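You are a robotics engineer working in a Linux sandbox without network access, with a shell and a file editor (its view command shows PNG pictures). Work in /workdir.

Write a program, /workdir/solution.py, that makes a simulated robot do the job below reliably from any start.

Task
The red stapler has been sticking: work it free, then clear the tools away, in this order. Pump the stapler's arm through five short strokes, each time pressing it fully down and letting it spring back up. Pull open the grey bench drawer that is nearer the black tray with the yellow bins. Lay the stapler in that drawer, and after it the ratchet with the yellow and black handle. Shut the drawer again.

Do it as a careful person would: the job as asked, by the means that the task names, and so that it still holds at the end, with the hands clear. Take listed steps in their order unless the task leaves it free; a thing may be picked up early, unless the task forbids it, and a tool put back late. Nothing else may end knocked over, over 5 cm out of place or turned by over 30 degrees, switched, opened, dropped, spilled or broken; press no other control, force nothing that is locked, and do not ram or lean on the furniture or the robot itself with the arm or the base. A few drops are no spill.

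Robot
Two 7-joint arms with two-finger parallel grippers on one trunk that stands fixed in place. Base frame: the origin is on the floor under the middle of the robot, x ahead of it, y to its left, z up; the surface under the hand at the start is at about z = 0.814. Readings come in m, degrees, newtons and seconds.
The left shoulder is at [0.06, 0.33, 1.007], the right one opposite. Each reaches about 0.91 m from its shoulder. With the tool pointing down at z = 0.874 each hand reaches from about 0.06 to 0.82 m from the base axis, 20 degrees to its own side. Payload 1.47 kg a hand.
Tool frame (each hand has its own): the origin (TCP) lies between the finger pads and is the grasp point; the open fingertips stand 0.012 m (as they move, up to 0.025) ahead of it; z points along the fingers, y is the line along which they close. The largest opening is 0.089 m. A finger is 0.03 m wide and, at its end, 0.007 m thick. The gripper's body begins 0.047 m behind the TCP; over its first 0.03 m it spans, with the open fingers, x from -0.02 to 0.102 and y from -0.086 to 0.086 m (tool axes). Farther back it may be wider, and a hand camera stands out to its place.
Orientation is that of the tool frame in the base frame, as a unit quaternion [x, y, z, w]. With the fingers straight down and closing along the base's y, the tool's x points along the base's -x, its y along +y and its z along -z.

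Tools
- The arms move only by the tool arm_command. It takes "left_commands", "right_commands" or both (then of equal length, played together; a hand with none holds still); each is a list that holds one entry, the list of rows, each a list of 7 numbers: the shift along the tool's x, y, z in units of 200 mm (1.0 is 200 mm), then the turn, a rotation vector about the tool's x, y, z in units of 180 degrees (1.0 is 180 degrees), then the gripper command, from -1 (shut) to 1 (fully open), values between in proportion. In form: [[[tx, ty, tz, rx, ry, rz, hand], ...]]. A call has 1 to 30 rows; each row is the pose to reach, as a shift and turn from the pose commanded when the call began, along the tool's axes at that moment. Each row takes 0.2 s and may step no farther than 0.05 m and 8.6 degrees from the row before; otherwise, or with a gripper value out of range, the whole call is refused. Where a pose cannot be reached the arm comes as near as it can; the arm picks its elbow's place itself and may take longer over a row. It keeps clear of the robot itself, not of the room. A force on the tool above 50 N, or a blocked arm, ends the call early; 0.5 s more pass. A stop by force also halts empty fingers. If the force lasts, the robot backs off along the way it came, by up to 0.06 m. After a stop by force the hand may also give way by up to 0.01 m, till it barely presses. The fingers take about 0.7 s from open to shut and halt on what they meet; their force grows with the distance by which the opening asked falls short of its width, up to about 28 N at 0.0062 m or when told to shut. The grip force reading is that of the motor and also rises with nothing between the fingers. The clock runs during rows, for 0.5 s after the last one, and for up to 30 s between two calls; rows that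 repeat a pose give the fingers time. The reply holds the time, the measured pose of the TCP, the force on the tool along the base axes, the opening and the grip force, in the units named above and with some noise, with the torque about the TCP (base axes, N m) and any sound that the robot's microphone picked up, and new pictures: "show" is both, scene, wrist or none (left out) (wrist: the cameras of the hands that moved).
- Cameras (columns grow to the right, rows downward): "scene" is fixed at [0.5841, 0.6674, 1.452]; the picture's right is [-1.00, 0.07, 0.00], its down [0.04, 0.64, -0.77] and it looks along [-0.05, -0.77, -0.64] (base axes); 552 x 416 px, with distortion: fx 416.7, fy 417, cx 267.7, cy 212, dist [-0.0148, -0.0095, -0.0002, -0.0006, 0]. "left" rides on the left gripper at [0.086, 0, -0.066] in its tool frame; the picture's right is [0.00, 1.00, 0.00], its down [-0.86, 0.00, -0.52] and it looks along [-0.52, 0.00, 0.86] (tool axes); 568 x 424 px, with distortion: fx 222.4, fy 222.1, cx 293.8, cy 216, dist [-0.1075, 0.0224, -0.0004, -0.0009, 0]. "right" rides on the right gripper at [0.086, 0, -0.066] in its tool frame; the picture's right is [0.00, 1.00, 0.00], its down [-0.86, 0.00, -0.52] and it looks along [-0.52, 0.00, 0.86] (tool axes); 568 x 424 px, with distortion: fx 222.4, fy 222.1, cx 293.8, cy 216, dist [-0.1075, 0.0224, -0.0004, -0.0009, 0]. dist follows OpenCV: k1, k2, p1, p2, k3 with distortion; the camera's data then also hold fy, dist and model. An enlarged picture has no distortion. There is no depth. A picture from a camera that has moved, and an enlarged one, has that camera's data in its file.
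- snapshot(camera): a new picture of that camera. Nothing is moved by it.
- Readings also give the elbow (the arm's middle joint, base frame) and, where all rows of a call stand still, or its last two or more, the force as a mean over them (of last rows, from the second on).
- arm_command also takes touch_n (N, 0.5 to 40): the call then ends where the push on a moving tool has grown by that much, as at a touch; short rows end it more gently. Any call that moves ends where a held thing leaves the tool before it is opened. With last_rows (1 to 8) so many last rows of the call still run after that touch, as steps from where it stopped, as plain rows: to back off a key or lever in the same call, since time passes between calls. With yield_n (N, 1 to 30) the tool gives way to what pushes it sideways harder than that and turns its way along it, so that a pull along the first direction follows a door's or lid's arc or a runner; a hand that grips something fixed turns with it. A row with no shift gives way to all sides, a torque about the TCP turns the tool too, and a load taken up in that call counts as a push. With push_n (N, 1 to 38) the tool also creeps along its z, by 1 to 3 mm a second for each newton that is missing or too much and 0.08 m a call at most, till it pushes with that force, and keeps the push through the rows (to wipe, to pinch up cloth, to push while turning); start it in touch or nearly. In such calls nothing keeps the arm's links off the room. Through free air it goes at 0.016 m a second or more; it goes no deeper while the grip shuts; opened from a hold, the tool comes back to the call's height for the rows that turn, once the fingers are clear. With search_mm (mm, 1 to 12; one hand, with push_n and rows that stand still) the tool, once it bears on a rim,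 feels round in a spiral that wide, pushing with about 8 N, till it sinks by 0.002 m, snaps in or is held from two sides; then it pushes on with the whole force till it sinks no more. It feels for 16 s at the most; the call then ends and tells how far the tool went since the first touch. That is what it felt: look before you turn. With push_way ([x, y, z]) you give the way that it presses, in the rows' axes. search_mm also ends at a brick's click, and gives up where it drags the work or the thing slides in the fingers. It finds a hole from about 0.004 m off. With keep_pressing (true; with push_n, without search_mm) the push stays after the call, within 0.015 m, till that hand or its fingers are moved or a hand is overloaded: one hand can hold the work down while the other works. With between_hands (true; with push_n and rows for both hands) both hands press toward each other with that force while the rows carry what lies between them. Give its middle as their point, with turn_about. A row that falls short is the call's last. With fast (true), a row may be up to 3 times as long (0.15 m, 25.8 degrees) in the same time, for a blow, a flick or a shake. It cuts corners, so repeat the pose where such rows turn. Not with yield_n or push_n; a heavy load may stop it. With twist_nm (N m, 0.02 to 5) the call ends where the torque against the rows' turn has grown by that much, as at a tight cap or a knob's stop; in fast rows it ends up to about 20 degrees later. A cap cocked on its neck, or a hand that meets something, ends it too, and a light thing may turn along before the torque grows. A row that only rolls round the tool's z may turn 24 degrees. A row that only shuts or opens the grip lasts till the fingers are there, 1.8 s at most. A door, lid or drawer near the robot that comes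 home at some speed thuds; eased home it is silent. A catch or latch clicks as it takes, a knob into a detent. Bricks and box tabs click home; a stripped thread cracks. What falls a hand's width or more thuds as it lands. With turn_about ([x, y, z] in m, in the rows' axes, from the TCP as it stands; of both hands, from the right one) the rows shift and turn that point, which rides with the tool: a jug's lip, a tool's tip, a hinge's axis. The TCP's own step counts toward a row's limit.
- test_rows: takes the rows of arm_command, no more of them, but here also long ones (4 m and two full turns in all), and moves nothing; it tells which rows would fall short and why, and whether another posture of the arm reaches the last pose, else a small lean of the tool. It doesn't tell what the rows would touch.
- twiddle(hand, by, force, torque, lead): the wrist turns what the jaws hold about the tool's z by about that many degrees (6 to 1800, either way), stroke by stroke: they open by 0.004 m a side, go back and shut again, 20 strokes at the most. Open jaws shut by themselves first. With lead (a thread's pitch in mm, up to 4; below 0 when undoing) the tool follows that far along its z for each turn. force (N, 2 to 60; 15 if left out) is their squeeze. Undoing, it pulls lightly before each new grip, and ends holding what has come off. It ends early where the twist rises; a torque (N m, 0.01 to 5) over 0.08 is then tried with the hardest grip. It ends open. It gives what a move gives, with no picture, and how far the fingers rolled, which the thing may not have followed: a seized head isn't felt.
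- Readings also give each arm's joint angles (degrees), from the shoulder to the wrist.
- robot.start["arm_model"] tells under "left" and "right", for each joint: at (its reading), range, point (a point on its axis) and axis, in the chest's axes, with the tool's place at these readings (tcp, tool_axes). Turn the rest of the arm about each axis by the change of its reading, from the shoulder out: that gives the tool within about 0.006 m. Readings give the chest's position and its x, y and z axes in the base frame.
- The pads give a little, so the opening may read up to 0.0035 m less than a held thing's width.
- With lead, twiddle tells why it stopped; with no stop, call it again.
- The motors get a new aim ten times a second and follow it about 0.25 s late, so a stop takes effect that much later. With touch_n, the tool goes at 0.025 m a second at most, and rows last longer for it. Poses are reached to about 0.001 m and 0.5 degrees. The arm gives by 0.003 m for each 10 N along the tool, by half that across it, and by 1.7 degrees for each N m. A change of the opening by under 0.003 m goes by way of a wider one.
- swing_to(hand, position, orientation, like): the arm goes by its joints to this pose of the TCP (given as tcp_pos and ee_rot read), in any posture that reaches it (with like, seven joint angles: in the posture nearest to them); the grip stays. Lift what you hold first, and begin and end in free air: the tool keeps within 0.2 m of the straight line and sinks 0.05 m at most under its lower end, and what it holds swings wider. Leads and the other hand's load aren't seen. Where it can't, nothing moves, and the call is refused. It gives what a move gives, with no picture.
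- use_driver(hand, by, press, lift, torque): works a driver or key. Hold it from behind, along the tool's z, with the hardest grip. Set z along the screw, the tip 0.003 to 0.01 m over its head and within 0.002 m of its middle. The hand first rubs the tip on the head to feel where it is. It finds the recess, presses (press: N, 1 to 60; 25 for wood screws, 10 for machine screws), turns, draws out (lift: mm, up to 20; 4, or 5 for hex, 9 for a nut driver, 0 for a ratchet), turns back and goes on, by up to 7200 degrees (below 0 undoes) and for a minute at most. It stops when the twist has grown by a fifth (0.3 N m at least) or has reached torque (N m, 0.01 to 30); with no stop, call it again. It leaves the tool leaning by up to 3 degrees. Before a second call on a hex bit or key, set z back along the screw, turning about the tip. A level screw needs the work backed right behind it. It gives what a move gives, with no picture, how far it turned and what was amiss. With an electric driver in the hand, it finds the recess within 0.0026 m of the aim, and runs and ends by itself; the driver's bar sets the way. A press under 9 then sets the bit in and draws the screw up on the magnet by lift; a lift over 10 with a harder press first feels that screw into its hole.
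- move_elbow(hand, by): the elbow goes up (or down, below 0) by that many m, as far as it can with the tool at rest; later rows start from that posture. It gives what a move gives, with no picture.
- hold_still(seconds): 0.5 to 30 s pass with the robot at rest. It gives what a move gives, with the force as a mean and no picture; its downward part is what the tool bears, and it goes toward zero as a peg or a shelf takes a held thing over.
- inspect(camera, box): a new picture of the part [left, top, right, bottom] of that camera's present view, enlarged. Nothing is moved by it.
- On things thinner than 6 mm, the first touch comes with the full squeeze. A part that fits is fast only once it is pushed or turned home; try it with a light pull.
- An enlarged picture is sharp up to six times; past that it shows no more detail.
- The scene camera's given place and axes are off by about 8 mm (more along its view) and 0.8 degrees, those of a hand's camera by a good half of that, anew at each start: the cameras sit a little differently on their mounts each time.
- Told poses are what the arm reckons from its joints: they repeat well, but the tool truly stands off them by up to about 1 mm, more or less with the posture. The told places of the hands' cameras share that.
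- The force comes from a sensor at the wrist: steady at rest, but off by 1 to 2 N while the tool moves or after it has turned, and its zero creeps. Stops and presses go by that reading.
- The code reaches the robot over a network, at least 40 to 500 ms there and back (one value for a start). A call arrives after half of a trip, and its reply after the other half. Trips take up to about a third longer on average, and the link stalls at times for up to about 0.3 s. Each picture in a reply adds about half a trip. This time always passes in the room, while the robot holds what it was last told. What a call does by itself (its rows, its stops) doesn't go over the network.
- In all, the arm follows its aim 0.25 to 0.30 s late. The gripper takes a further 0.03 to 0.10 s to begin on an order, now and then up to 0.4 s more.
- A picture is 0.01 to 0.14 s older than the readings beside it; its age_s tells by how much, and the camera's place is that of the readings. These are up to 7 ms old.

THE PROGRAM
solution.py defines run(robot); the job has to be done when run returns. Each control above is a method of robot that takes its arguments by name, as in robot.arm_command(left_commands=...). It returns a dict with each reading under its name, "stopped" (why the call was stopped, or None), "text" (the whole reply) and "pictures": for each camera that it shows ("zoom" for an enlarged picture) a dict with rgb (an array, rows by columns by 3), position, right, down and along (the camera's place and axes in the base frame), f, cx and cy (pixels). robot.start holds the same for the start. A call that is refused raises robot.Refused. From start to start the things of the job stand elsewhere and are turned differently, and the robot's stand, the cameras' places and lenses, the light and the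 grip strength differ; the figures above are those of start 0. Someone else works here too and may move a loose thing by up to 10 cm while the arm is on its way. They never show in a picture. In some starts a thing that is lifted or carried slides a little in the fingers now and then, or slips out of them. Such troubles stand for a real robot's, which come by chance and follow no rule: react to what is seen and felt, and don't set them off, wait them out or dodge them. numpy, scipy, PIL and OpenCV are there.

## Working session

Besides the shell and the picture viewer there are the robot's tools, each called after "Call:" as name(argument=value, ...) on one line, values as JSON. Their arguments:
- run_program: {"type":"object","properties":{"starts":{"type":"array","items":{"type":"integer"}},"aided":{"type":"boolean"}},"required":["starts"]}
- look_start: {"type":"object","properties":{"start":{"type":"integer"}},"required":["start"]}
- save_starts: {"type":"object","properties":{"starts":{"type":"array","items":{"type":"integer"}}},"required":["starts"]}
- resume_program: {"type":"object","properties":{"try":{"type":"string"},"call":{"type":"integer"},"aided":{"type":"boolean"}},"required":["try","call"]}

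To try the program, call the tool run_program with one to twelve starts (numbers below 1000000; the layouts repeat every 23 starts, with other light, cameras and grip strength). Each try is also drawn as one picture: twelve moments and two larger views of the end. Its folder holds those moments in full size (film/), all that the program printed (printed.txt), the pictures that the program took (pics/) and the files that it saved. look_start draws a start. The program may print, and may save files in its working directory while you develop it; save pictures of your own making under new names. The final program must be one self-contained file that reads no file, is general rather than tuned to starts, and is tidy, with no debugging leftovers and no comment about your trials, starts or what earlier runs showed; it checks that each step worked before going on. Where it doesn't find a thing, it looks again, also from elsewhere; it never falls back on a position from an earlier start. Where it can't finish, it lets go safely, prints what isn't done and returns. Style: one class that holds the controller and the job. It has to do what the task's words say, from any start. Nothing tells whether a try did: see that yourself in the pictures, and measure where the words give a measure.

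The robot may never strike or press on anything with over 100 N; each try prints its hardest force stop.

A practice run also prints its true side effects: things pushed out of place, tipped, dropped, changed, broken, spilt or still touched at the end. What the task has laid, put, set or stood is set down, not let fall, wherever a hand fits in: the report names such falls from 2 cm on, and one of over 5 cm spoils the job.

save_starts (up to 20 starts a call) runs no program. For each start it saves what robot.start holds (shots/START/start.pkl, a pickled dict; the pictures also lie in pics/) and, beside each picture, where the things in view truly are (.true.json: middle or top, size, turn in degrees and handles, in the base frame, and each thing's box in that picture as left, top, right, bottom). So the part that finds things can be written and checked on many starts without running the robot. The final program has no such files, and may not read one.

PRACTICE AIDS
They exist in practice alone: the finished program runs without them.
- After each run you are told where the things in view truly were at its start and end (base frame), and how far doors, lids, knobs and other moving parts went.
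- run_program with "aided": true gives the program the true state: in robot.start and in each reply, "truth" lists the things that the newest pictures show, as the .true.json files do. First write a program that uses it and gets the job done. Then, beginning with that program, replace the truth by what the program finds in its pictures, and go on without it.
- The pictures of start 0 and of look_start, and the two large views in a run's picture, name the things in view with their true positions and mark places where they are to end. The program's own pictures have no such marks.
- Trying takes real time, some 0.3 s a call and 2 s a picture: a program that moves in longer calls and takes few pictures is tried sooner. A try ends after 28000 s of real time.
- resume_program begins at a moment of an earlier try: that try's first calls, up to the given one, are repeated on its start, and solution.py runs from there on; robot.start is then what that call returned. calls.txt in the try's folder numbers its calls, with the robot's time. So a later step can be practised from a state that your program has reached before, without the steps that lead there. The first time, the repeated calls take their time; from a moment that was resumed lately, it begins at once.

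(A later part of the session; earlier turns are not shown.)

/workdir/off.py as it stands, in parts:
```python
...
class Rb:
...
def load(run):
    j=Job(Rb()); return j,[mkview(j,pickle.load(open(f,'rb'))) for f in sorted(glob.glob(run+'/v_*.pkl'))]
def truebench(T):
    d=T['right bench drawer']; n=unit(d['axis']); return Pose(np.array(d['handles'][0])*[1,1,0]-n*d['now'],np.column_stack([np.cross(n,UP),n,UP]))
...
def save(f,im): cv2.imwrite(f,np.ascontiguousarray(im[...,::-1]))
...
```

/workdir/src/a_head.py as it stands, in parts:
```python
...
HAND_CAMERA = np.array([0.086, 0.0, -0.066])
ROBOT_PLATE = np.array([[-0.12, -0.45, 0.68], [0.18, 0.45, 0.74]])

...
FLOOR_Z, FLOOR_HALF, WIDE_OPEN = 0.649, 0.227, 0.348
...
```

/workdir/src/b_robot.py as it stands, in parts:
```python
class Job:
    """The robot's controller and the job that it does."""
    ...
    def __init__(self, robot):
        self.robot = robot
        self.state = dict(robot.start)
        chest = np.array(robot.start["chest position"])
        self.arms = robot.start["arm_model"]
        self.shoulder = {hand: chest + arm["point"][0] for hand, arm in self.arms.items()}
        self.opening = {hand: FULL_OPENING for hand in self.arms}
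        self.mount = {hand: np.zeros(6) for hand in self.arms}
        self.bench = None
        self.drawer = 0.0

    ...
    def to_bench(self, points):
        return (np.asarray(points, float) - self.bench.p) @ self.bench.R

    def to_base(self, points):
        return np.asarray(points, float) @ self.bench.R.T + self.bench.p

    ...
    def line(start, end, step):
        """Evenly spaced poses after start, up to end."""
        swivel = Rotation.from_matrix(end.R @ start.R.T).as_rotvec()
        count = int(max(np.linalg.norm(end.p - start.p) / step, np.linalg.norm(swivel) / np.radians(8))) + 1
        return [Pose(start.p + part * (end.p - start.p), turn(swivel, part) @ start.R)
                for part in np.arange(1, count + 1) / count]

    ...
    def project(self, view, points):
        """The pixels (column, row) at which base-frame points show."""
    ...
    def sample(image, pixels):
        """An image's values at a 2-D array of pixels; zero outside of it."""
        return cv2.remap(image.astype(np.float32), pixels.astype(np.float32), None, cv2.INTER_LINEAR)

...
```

View /workdir/pics/a.png

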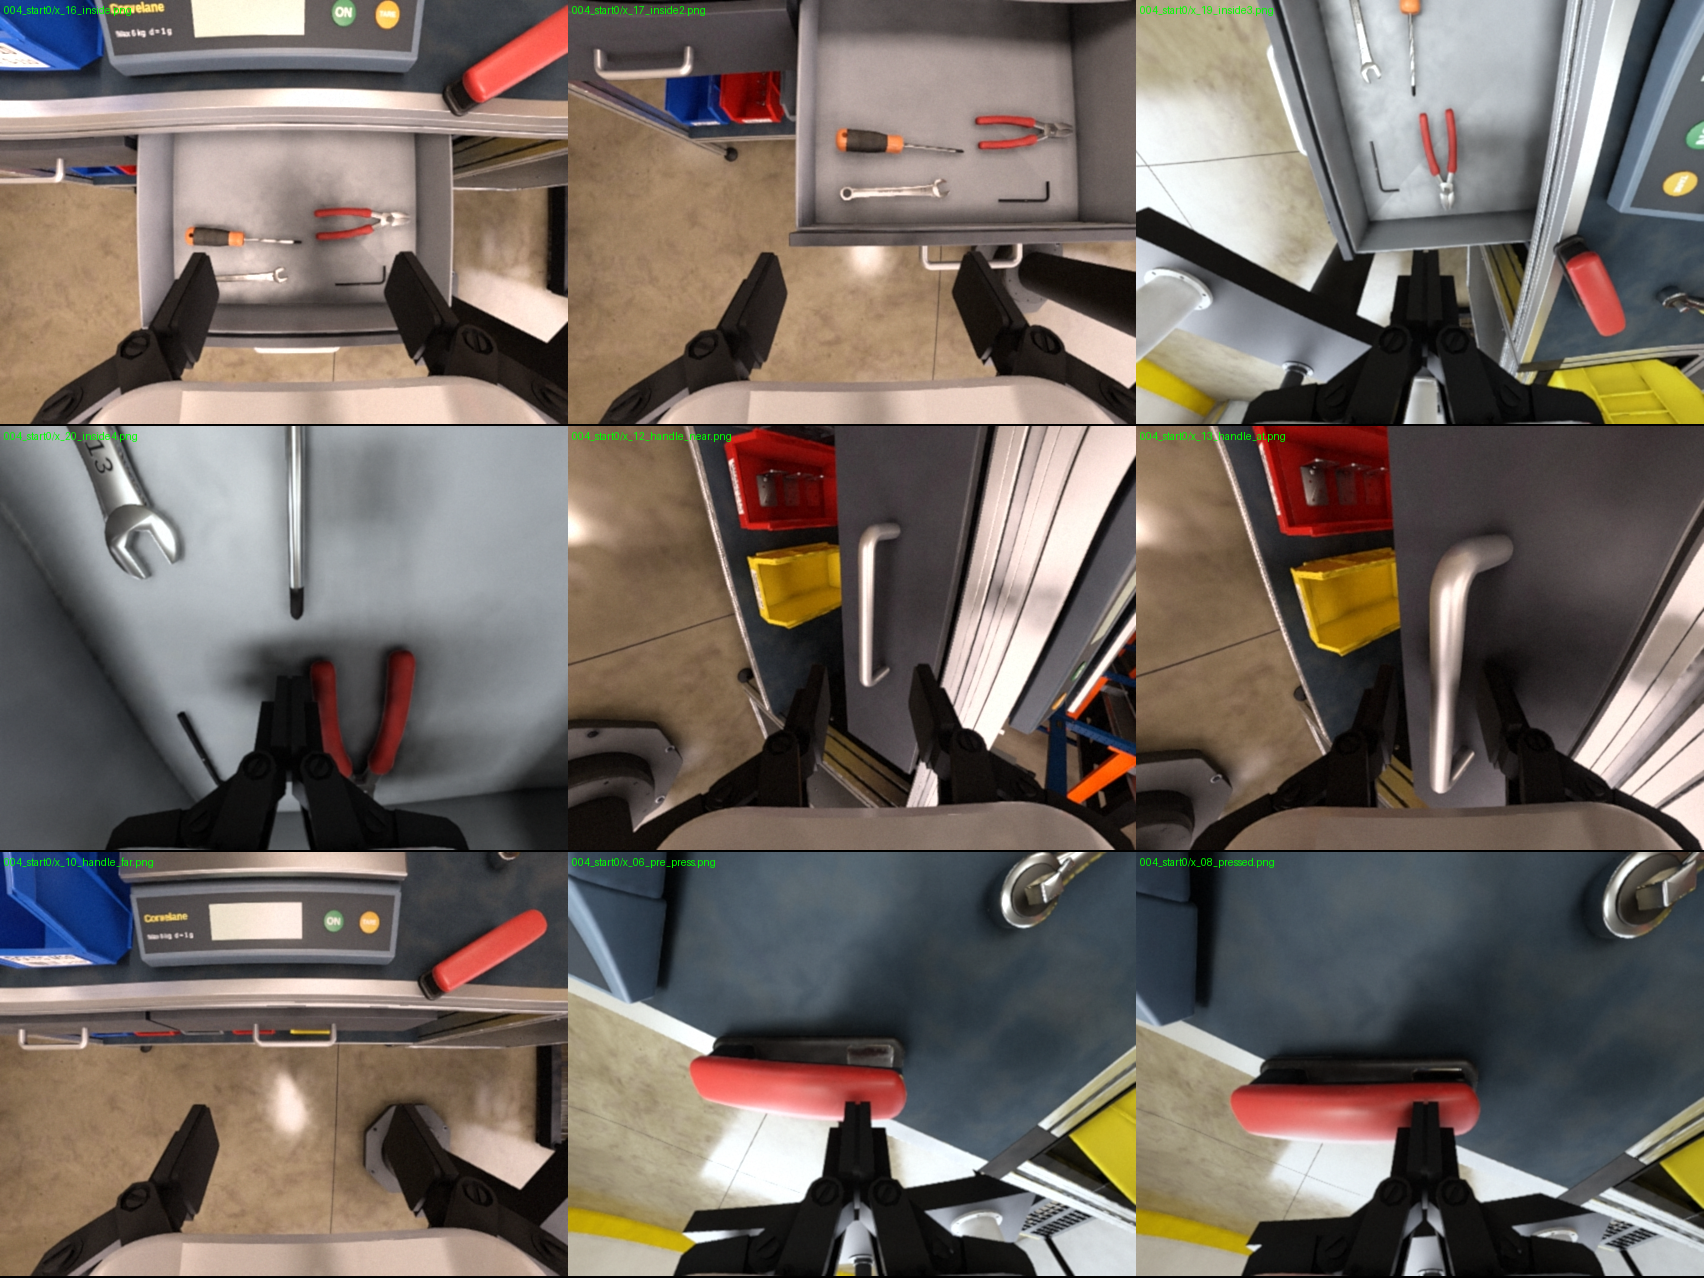

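```bash
cd /workdir && sed -i 's/ROBOT_PLATE = np.array(\[\[-0.12, -0.45, 0.68\], \[0.18, 0.45, 0.74\]\])/ROBOT_PLATE = np.array([[-0.12, -0.45, 0.68], [0.165, 0.45, 0.74]])/' src/a_head.py && cat > t8.py <<'E'
from off import *
j=Job(Rb())
T={t['name']:t for t in json.load(open('shots/0/pics/000_scene.true.json'))['things']}
j.bench=truebench(T)
ims=[]
for f,h in (('x_16_inside','left'),('x_17_inside2','left'),('x_19_inside3','right')):
    d=pickle.load(open(f'runs/004_start0/{f}.pkl','rb')); v=dict(d['pic'],hand=h)
    if f=='x_17_inside2':
        for t in d['truth']: print(t, j.to_bench(t['centre']))
    us=np.arange(0.3,-0.3,-0.001); ns=np.arange(-0.25,0.35,0.001)
    P=np.stack(np.meshgrid(us,ns,[FLOOR_Z]),-1)[:,:,0]
    im=j.sample(v['rgb'],j.project(v,j.to_base(P))).astype(np.uint8)
    for n in np.arange(-0.2,0.35,0.05):
        y=int((n+0.25)*1000); cv2.line(im,(0,y),(20,y),(0,255,0)); cv2.putText(im,'%.2f'%n,(22,y+4),0,0.4,(0,255,0))
    for u in np.arange(-0.25,0.3,0.05):
        x=int((0.3-u)*1000); cv2.line(im,(x,580),(x,600),(0,255,0)); cv2.putText(im,'%.2f'%u,(x-15,575),0,0.35,(0,255,0))
    ims.append(im); print(j.to_bench(v['position']))
save('pics/a.png',np.hstack(ims))
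print(Rb.start['arm_model']['right']['range'],Rb.start['arm_model']['left']['range'])
E
python3 t8.py
```

```text
[0.     0.0593 1.0509]
{'name': 'stapler arm', 'centre': [0.638, -0.136, 0.867], 'handles': [[0.628, -0.177, 0.882]], 'moves': 'turns', 'axis': [0.97, -0.24, 0.0], 'pivot': [0.652, -0.081, 0.85], 'now': -0.0, 'shut_open': [0.0, 9.0]} [-0.2263 -0.0919  0.867 ]
{'name': 'right bench drawer', 'centre': [0.673, 0.148, 0.679], 'handles': [[0.531, 0.29, 0.7]], 'moves': 'slides', 'axis': [-0.71, 0.71, 0.0], 'now': 0.2849, 'shut_open': [0.0, 0.36]} [-0.0007  0.0841  0.679 ]
{'name': 'stapler', 'centre': [0.638, -0.138, 0.842], 'size': [0.15, 0.038, 0.032], 'yaw': 76.0, 'tilt': 0, 'foot_top_z': [0.826, 0.858]} [-0.2277 -0.0933  0.842 ]Traceback (most recent call last):
  File "/workdir/t8.py", line 9, in <module>
    for t in d['truth']: print(t, j.to_bench(t['centre']))
                                             ~^^^^^^^^^^
KeyError: 'centre'
```

View /workdir/pics/a.png

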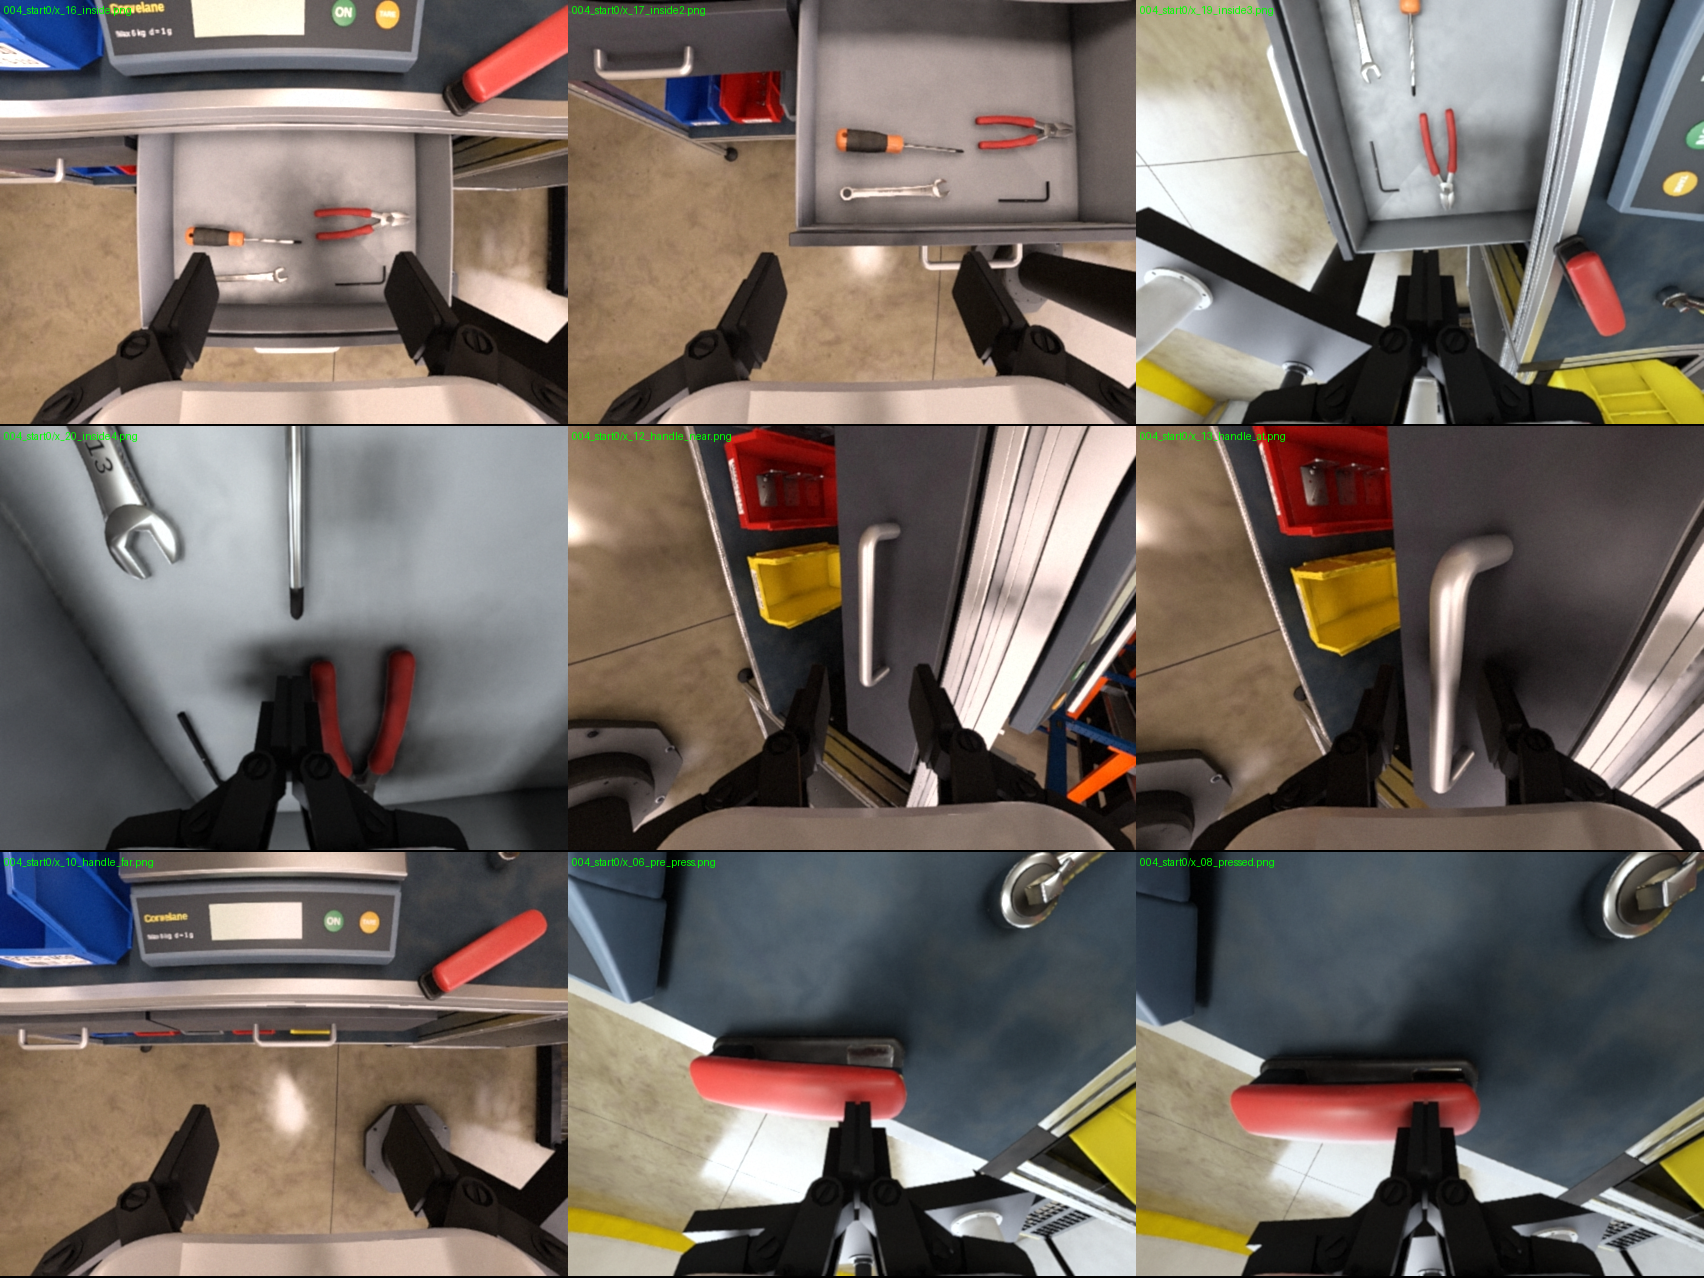

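```bash
cd /workdir && sed -i "s/for t in d\['truth'\]: print(t, j.to_bench(t\['centre'\]))/for t in d['truth'][3:]: print(t)/" t8.py && python3 t8.py
```

```text
[0.     0.0593 1.0509]
{'name': 'bench drawer2', 'top': [0.738, 0.084, 0.649], 'size': [0.454, 0.472], 'yaw': -135.0}
{'name': 'ratchet', 'centre': [0.738, -0.373, 0.842], 'size': [0.199, 0.034, 0.032], 'yaw': 112.0, 'tilt': 0, 'foot_top_z': [0.826, 0.858], 'handles': [[0.758, -0.422, 0.838]]}
{'name': 'spanner', 'centre': [0.678, 0.285, 0.653], 'size': [0.174, 0.03, 0.009], 'yaw': -132.0, 'tilt': 1, 'foot_top_z': [0.647, 0.658], 'handles': [[0.678, 0.285, 0.653]]}
{'name': 'cross screwdriver', 'centre': [0.722, 0.227, 0.664], 'size': [0.204, 0.034, 0.031], 'yaw': -138.0, 'tilt': 0, 'foot_top_z': [0.649, 0.68], 'handles': [[0.764, 0.265, 0.664]]}
{'name': 'parts bin', 'centre': [0.497, -0.521, 0.877], 'size': [0.142, 0.269, 0.127], 'yaw': -135.0, 'tilt': 0, 'foot_top_z': [0.814, 0.941]}
{'name': 'hex key', 'centre': [0.523, 0.129, 0.651], 'size': [0.095, 0.036, 0.005], 'yaw': -135.0, 'tilt': 0, 'foot_top_z': [0.649, 0.654], 'handles': [[0.519, 0.146, 0.651]]}
{'name': 'pliers', 'centre': [0.588, 0.062, 0.657], 'size': [0.173, 0.04, 0.016], 'yaw': -131.0, 'tilt': 1, 'foot_top_z': [0.647, 0.666], 'handles': [[0.62, 0.088, 0.656]]}
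{'name': 'scale power key', 'centre': [0.787, -0.023, 0.869], 'handles': [[0.786, -0.022, 0.871]], 'moves': 'slides', 'axis': [0.26, -0.26, -0.93], 'now': -0.0, 'shut_open': [0.0, 0.002]}
{'name': 'parts bin', 'centre': [0.378, -0.638, 0.877], 'size': [0.142, 0.269, 0.127], 'yaw': -134.0, 'tilt': 0, 'foot_top_z': [0.814, 0.941]}
{'name': 'bolt', 'centre': [1.036, 0.177, 0.839], 'size': [0.058, 0.02, 0.017], 'yaw': 21.0, 'tilt': 0, 'foot_top_z': [0.83, 0.847]}
{'name': 'tare key', 'centre': [0.758, -0.051, 0.869], 'handles': [[0.758, -0.051, 0.871]], 'moves': 'slides', 'axis': [0.26, -0.26, -0.93], 'now': -0.0, 'shut_open': [0.0, 0.002]}
[0.1503 0.2102 0.9999]
[0.0006 0.0911 1.032 ]
[[-175.0, 175.0], [-116.0, 118.0], [-175.0, 175.0], [-3.0, 181.0], [-175.0, 175.0], [-95.0, 178.0], [-175.0, 175.0]] [[-175.0, 175.0], [-116.0, 118.0], [-175.0, 175.0], [-3.0, 181.0], [-175.0, 175.0], [-95.0, 178.0], [-175.0, 175.0]]
```

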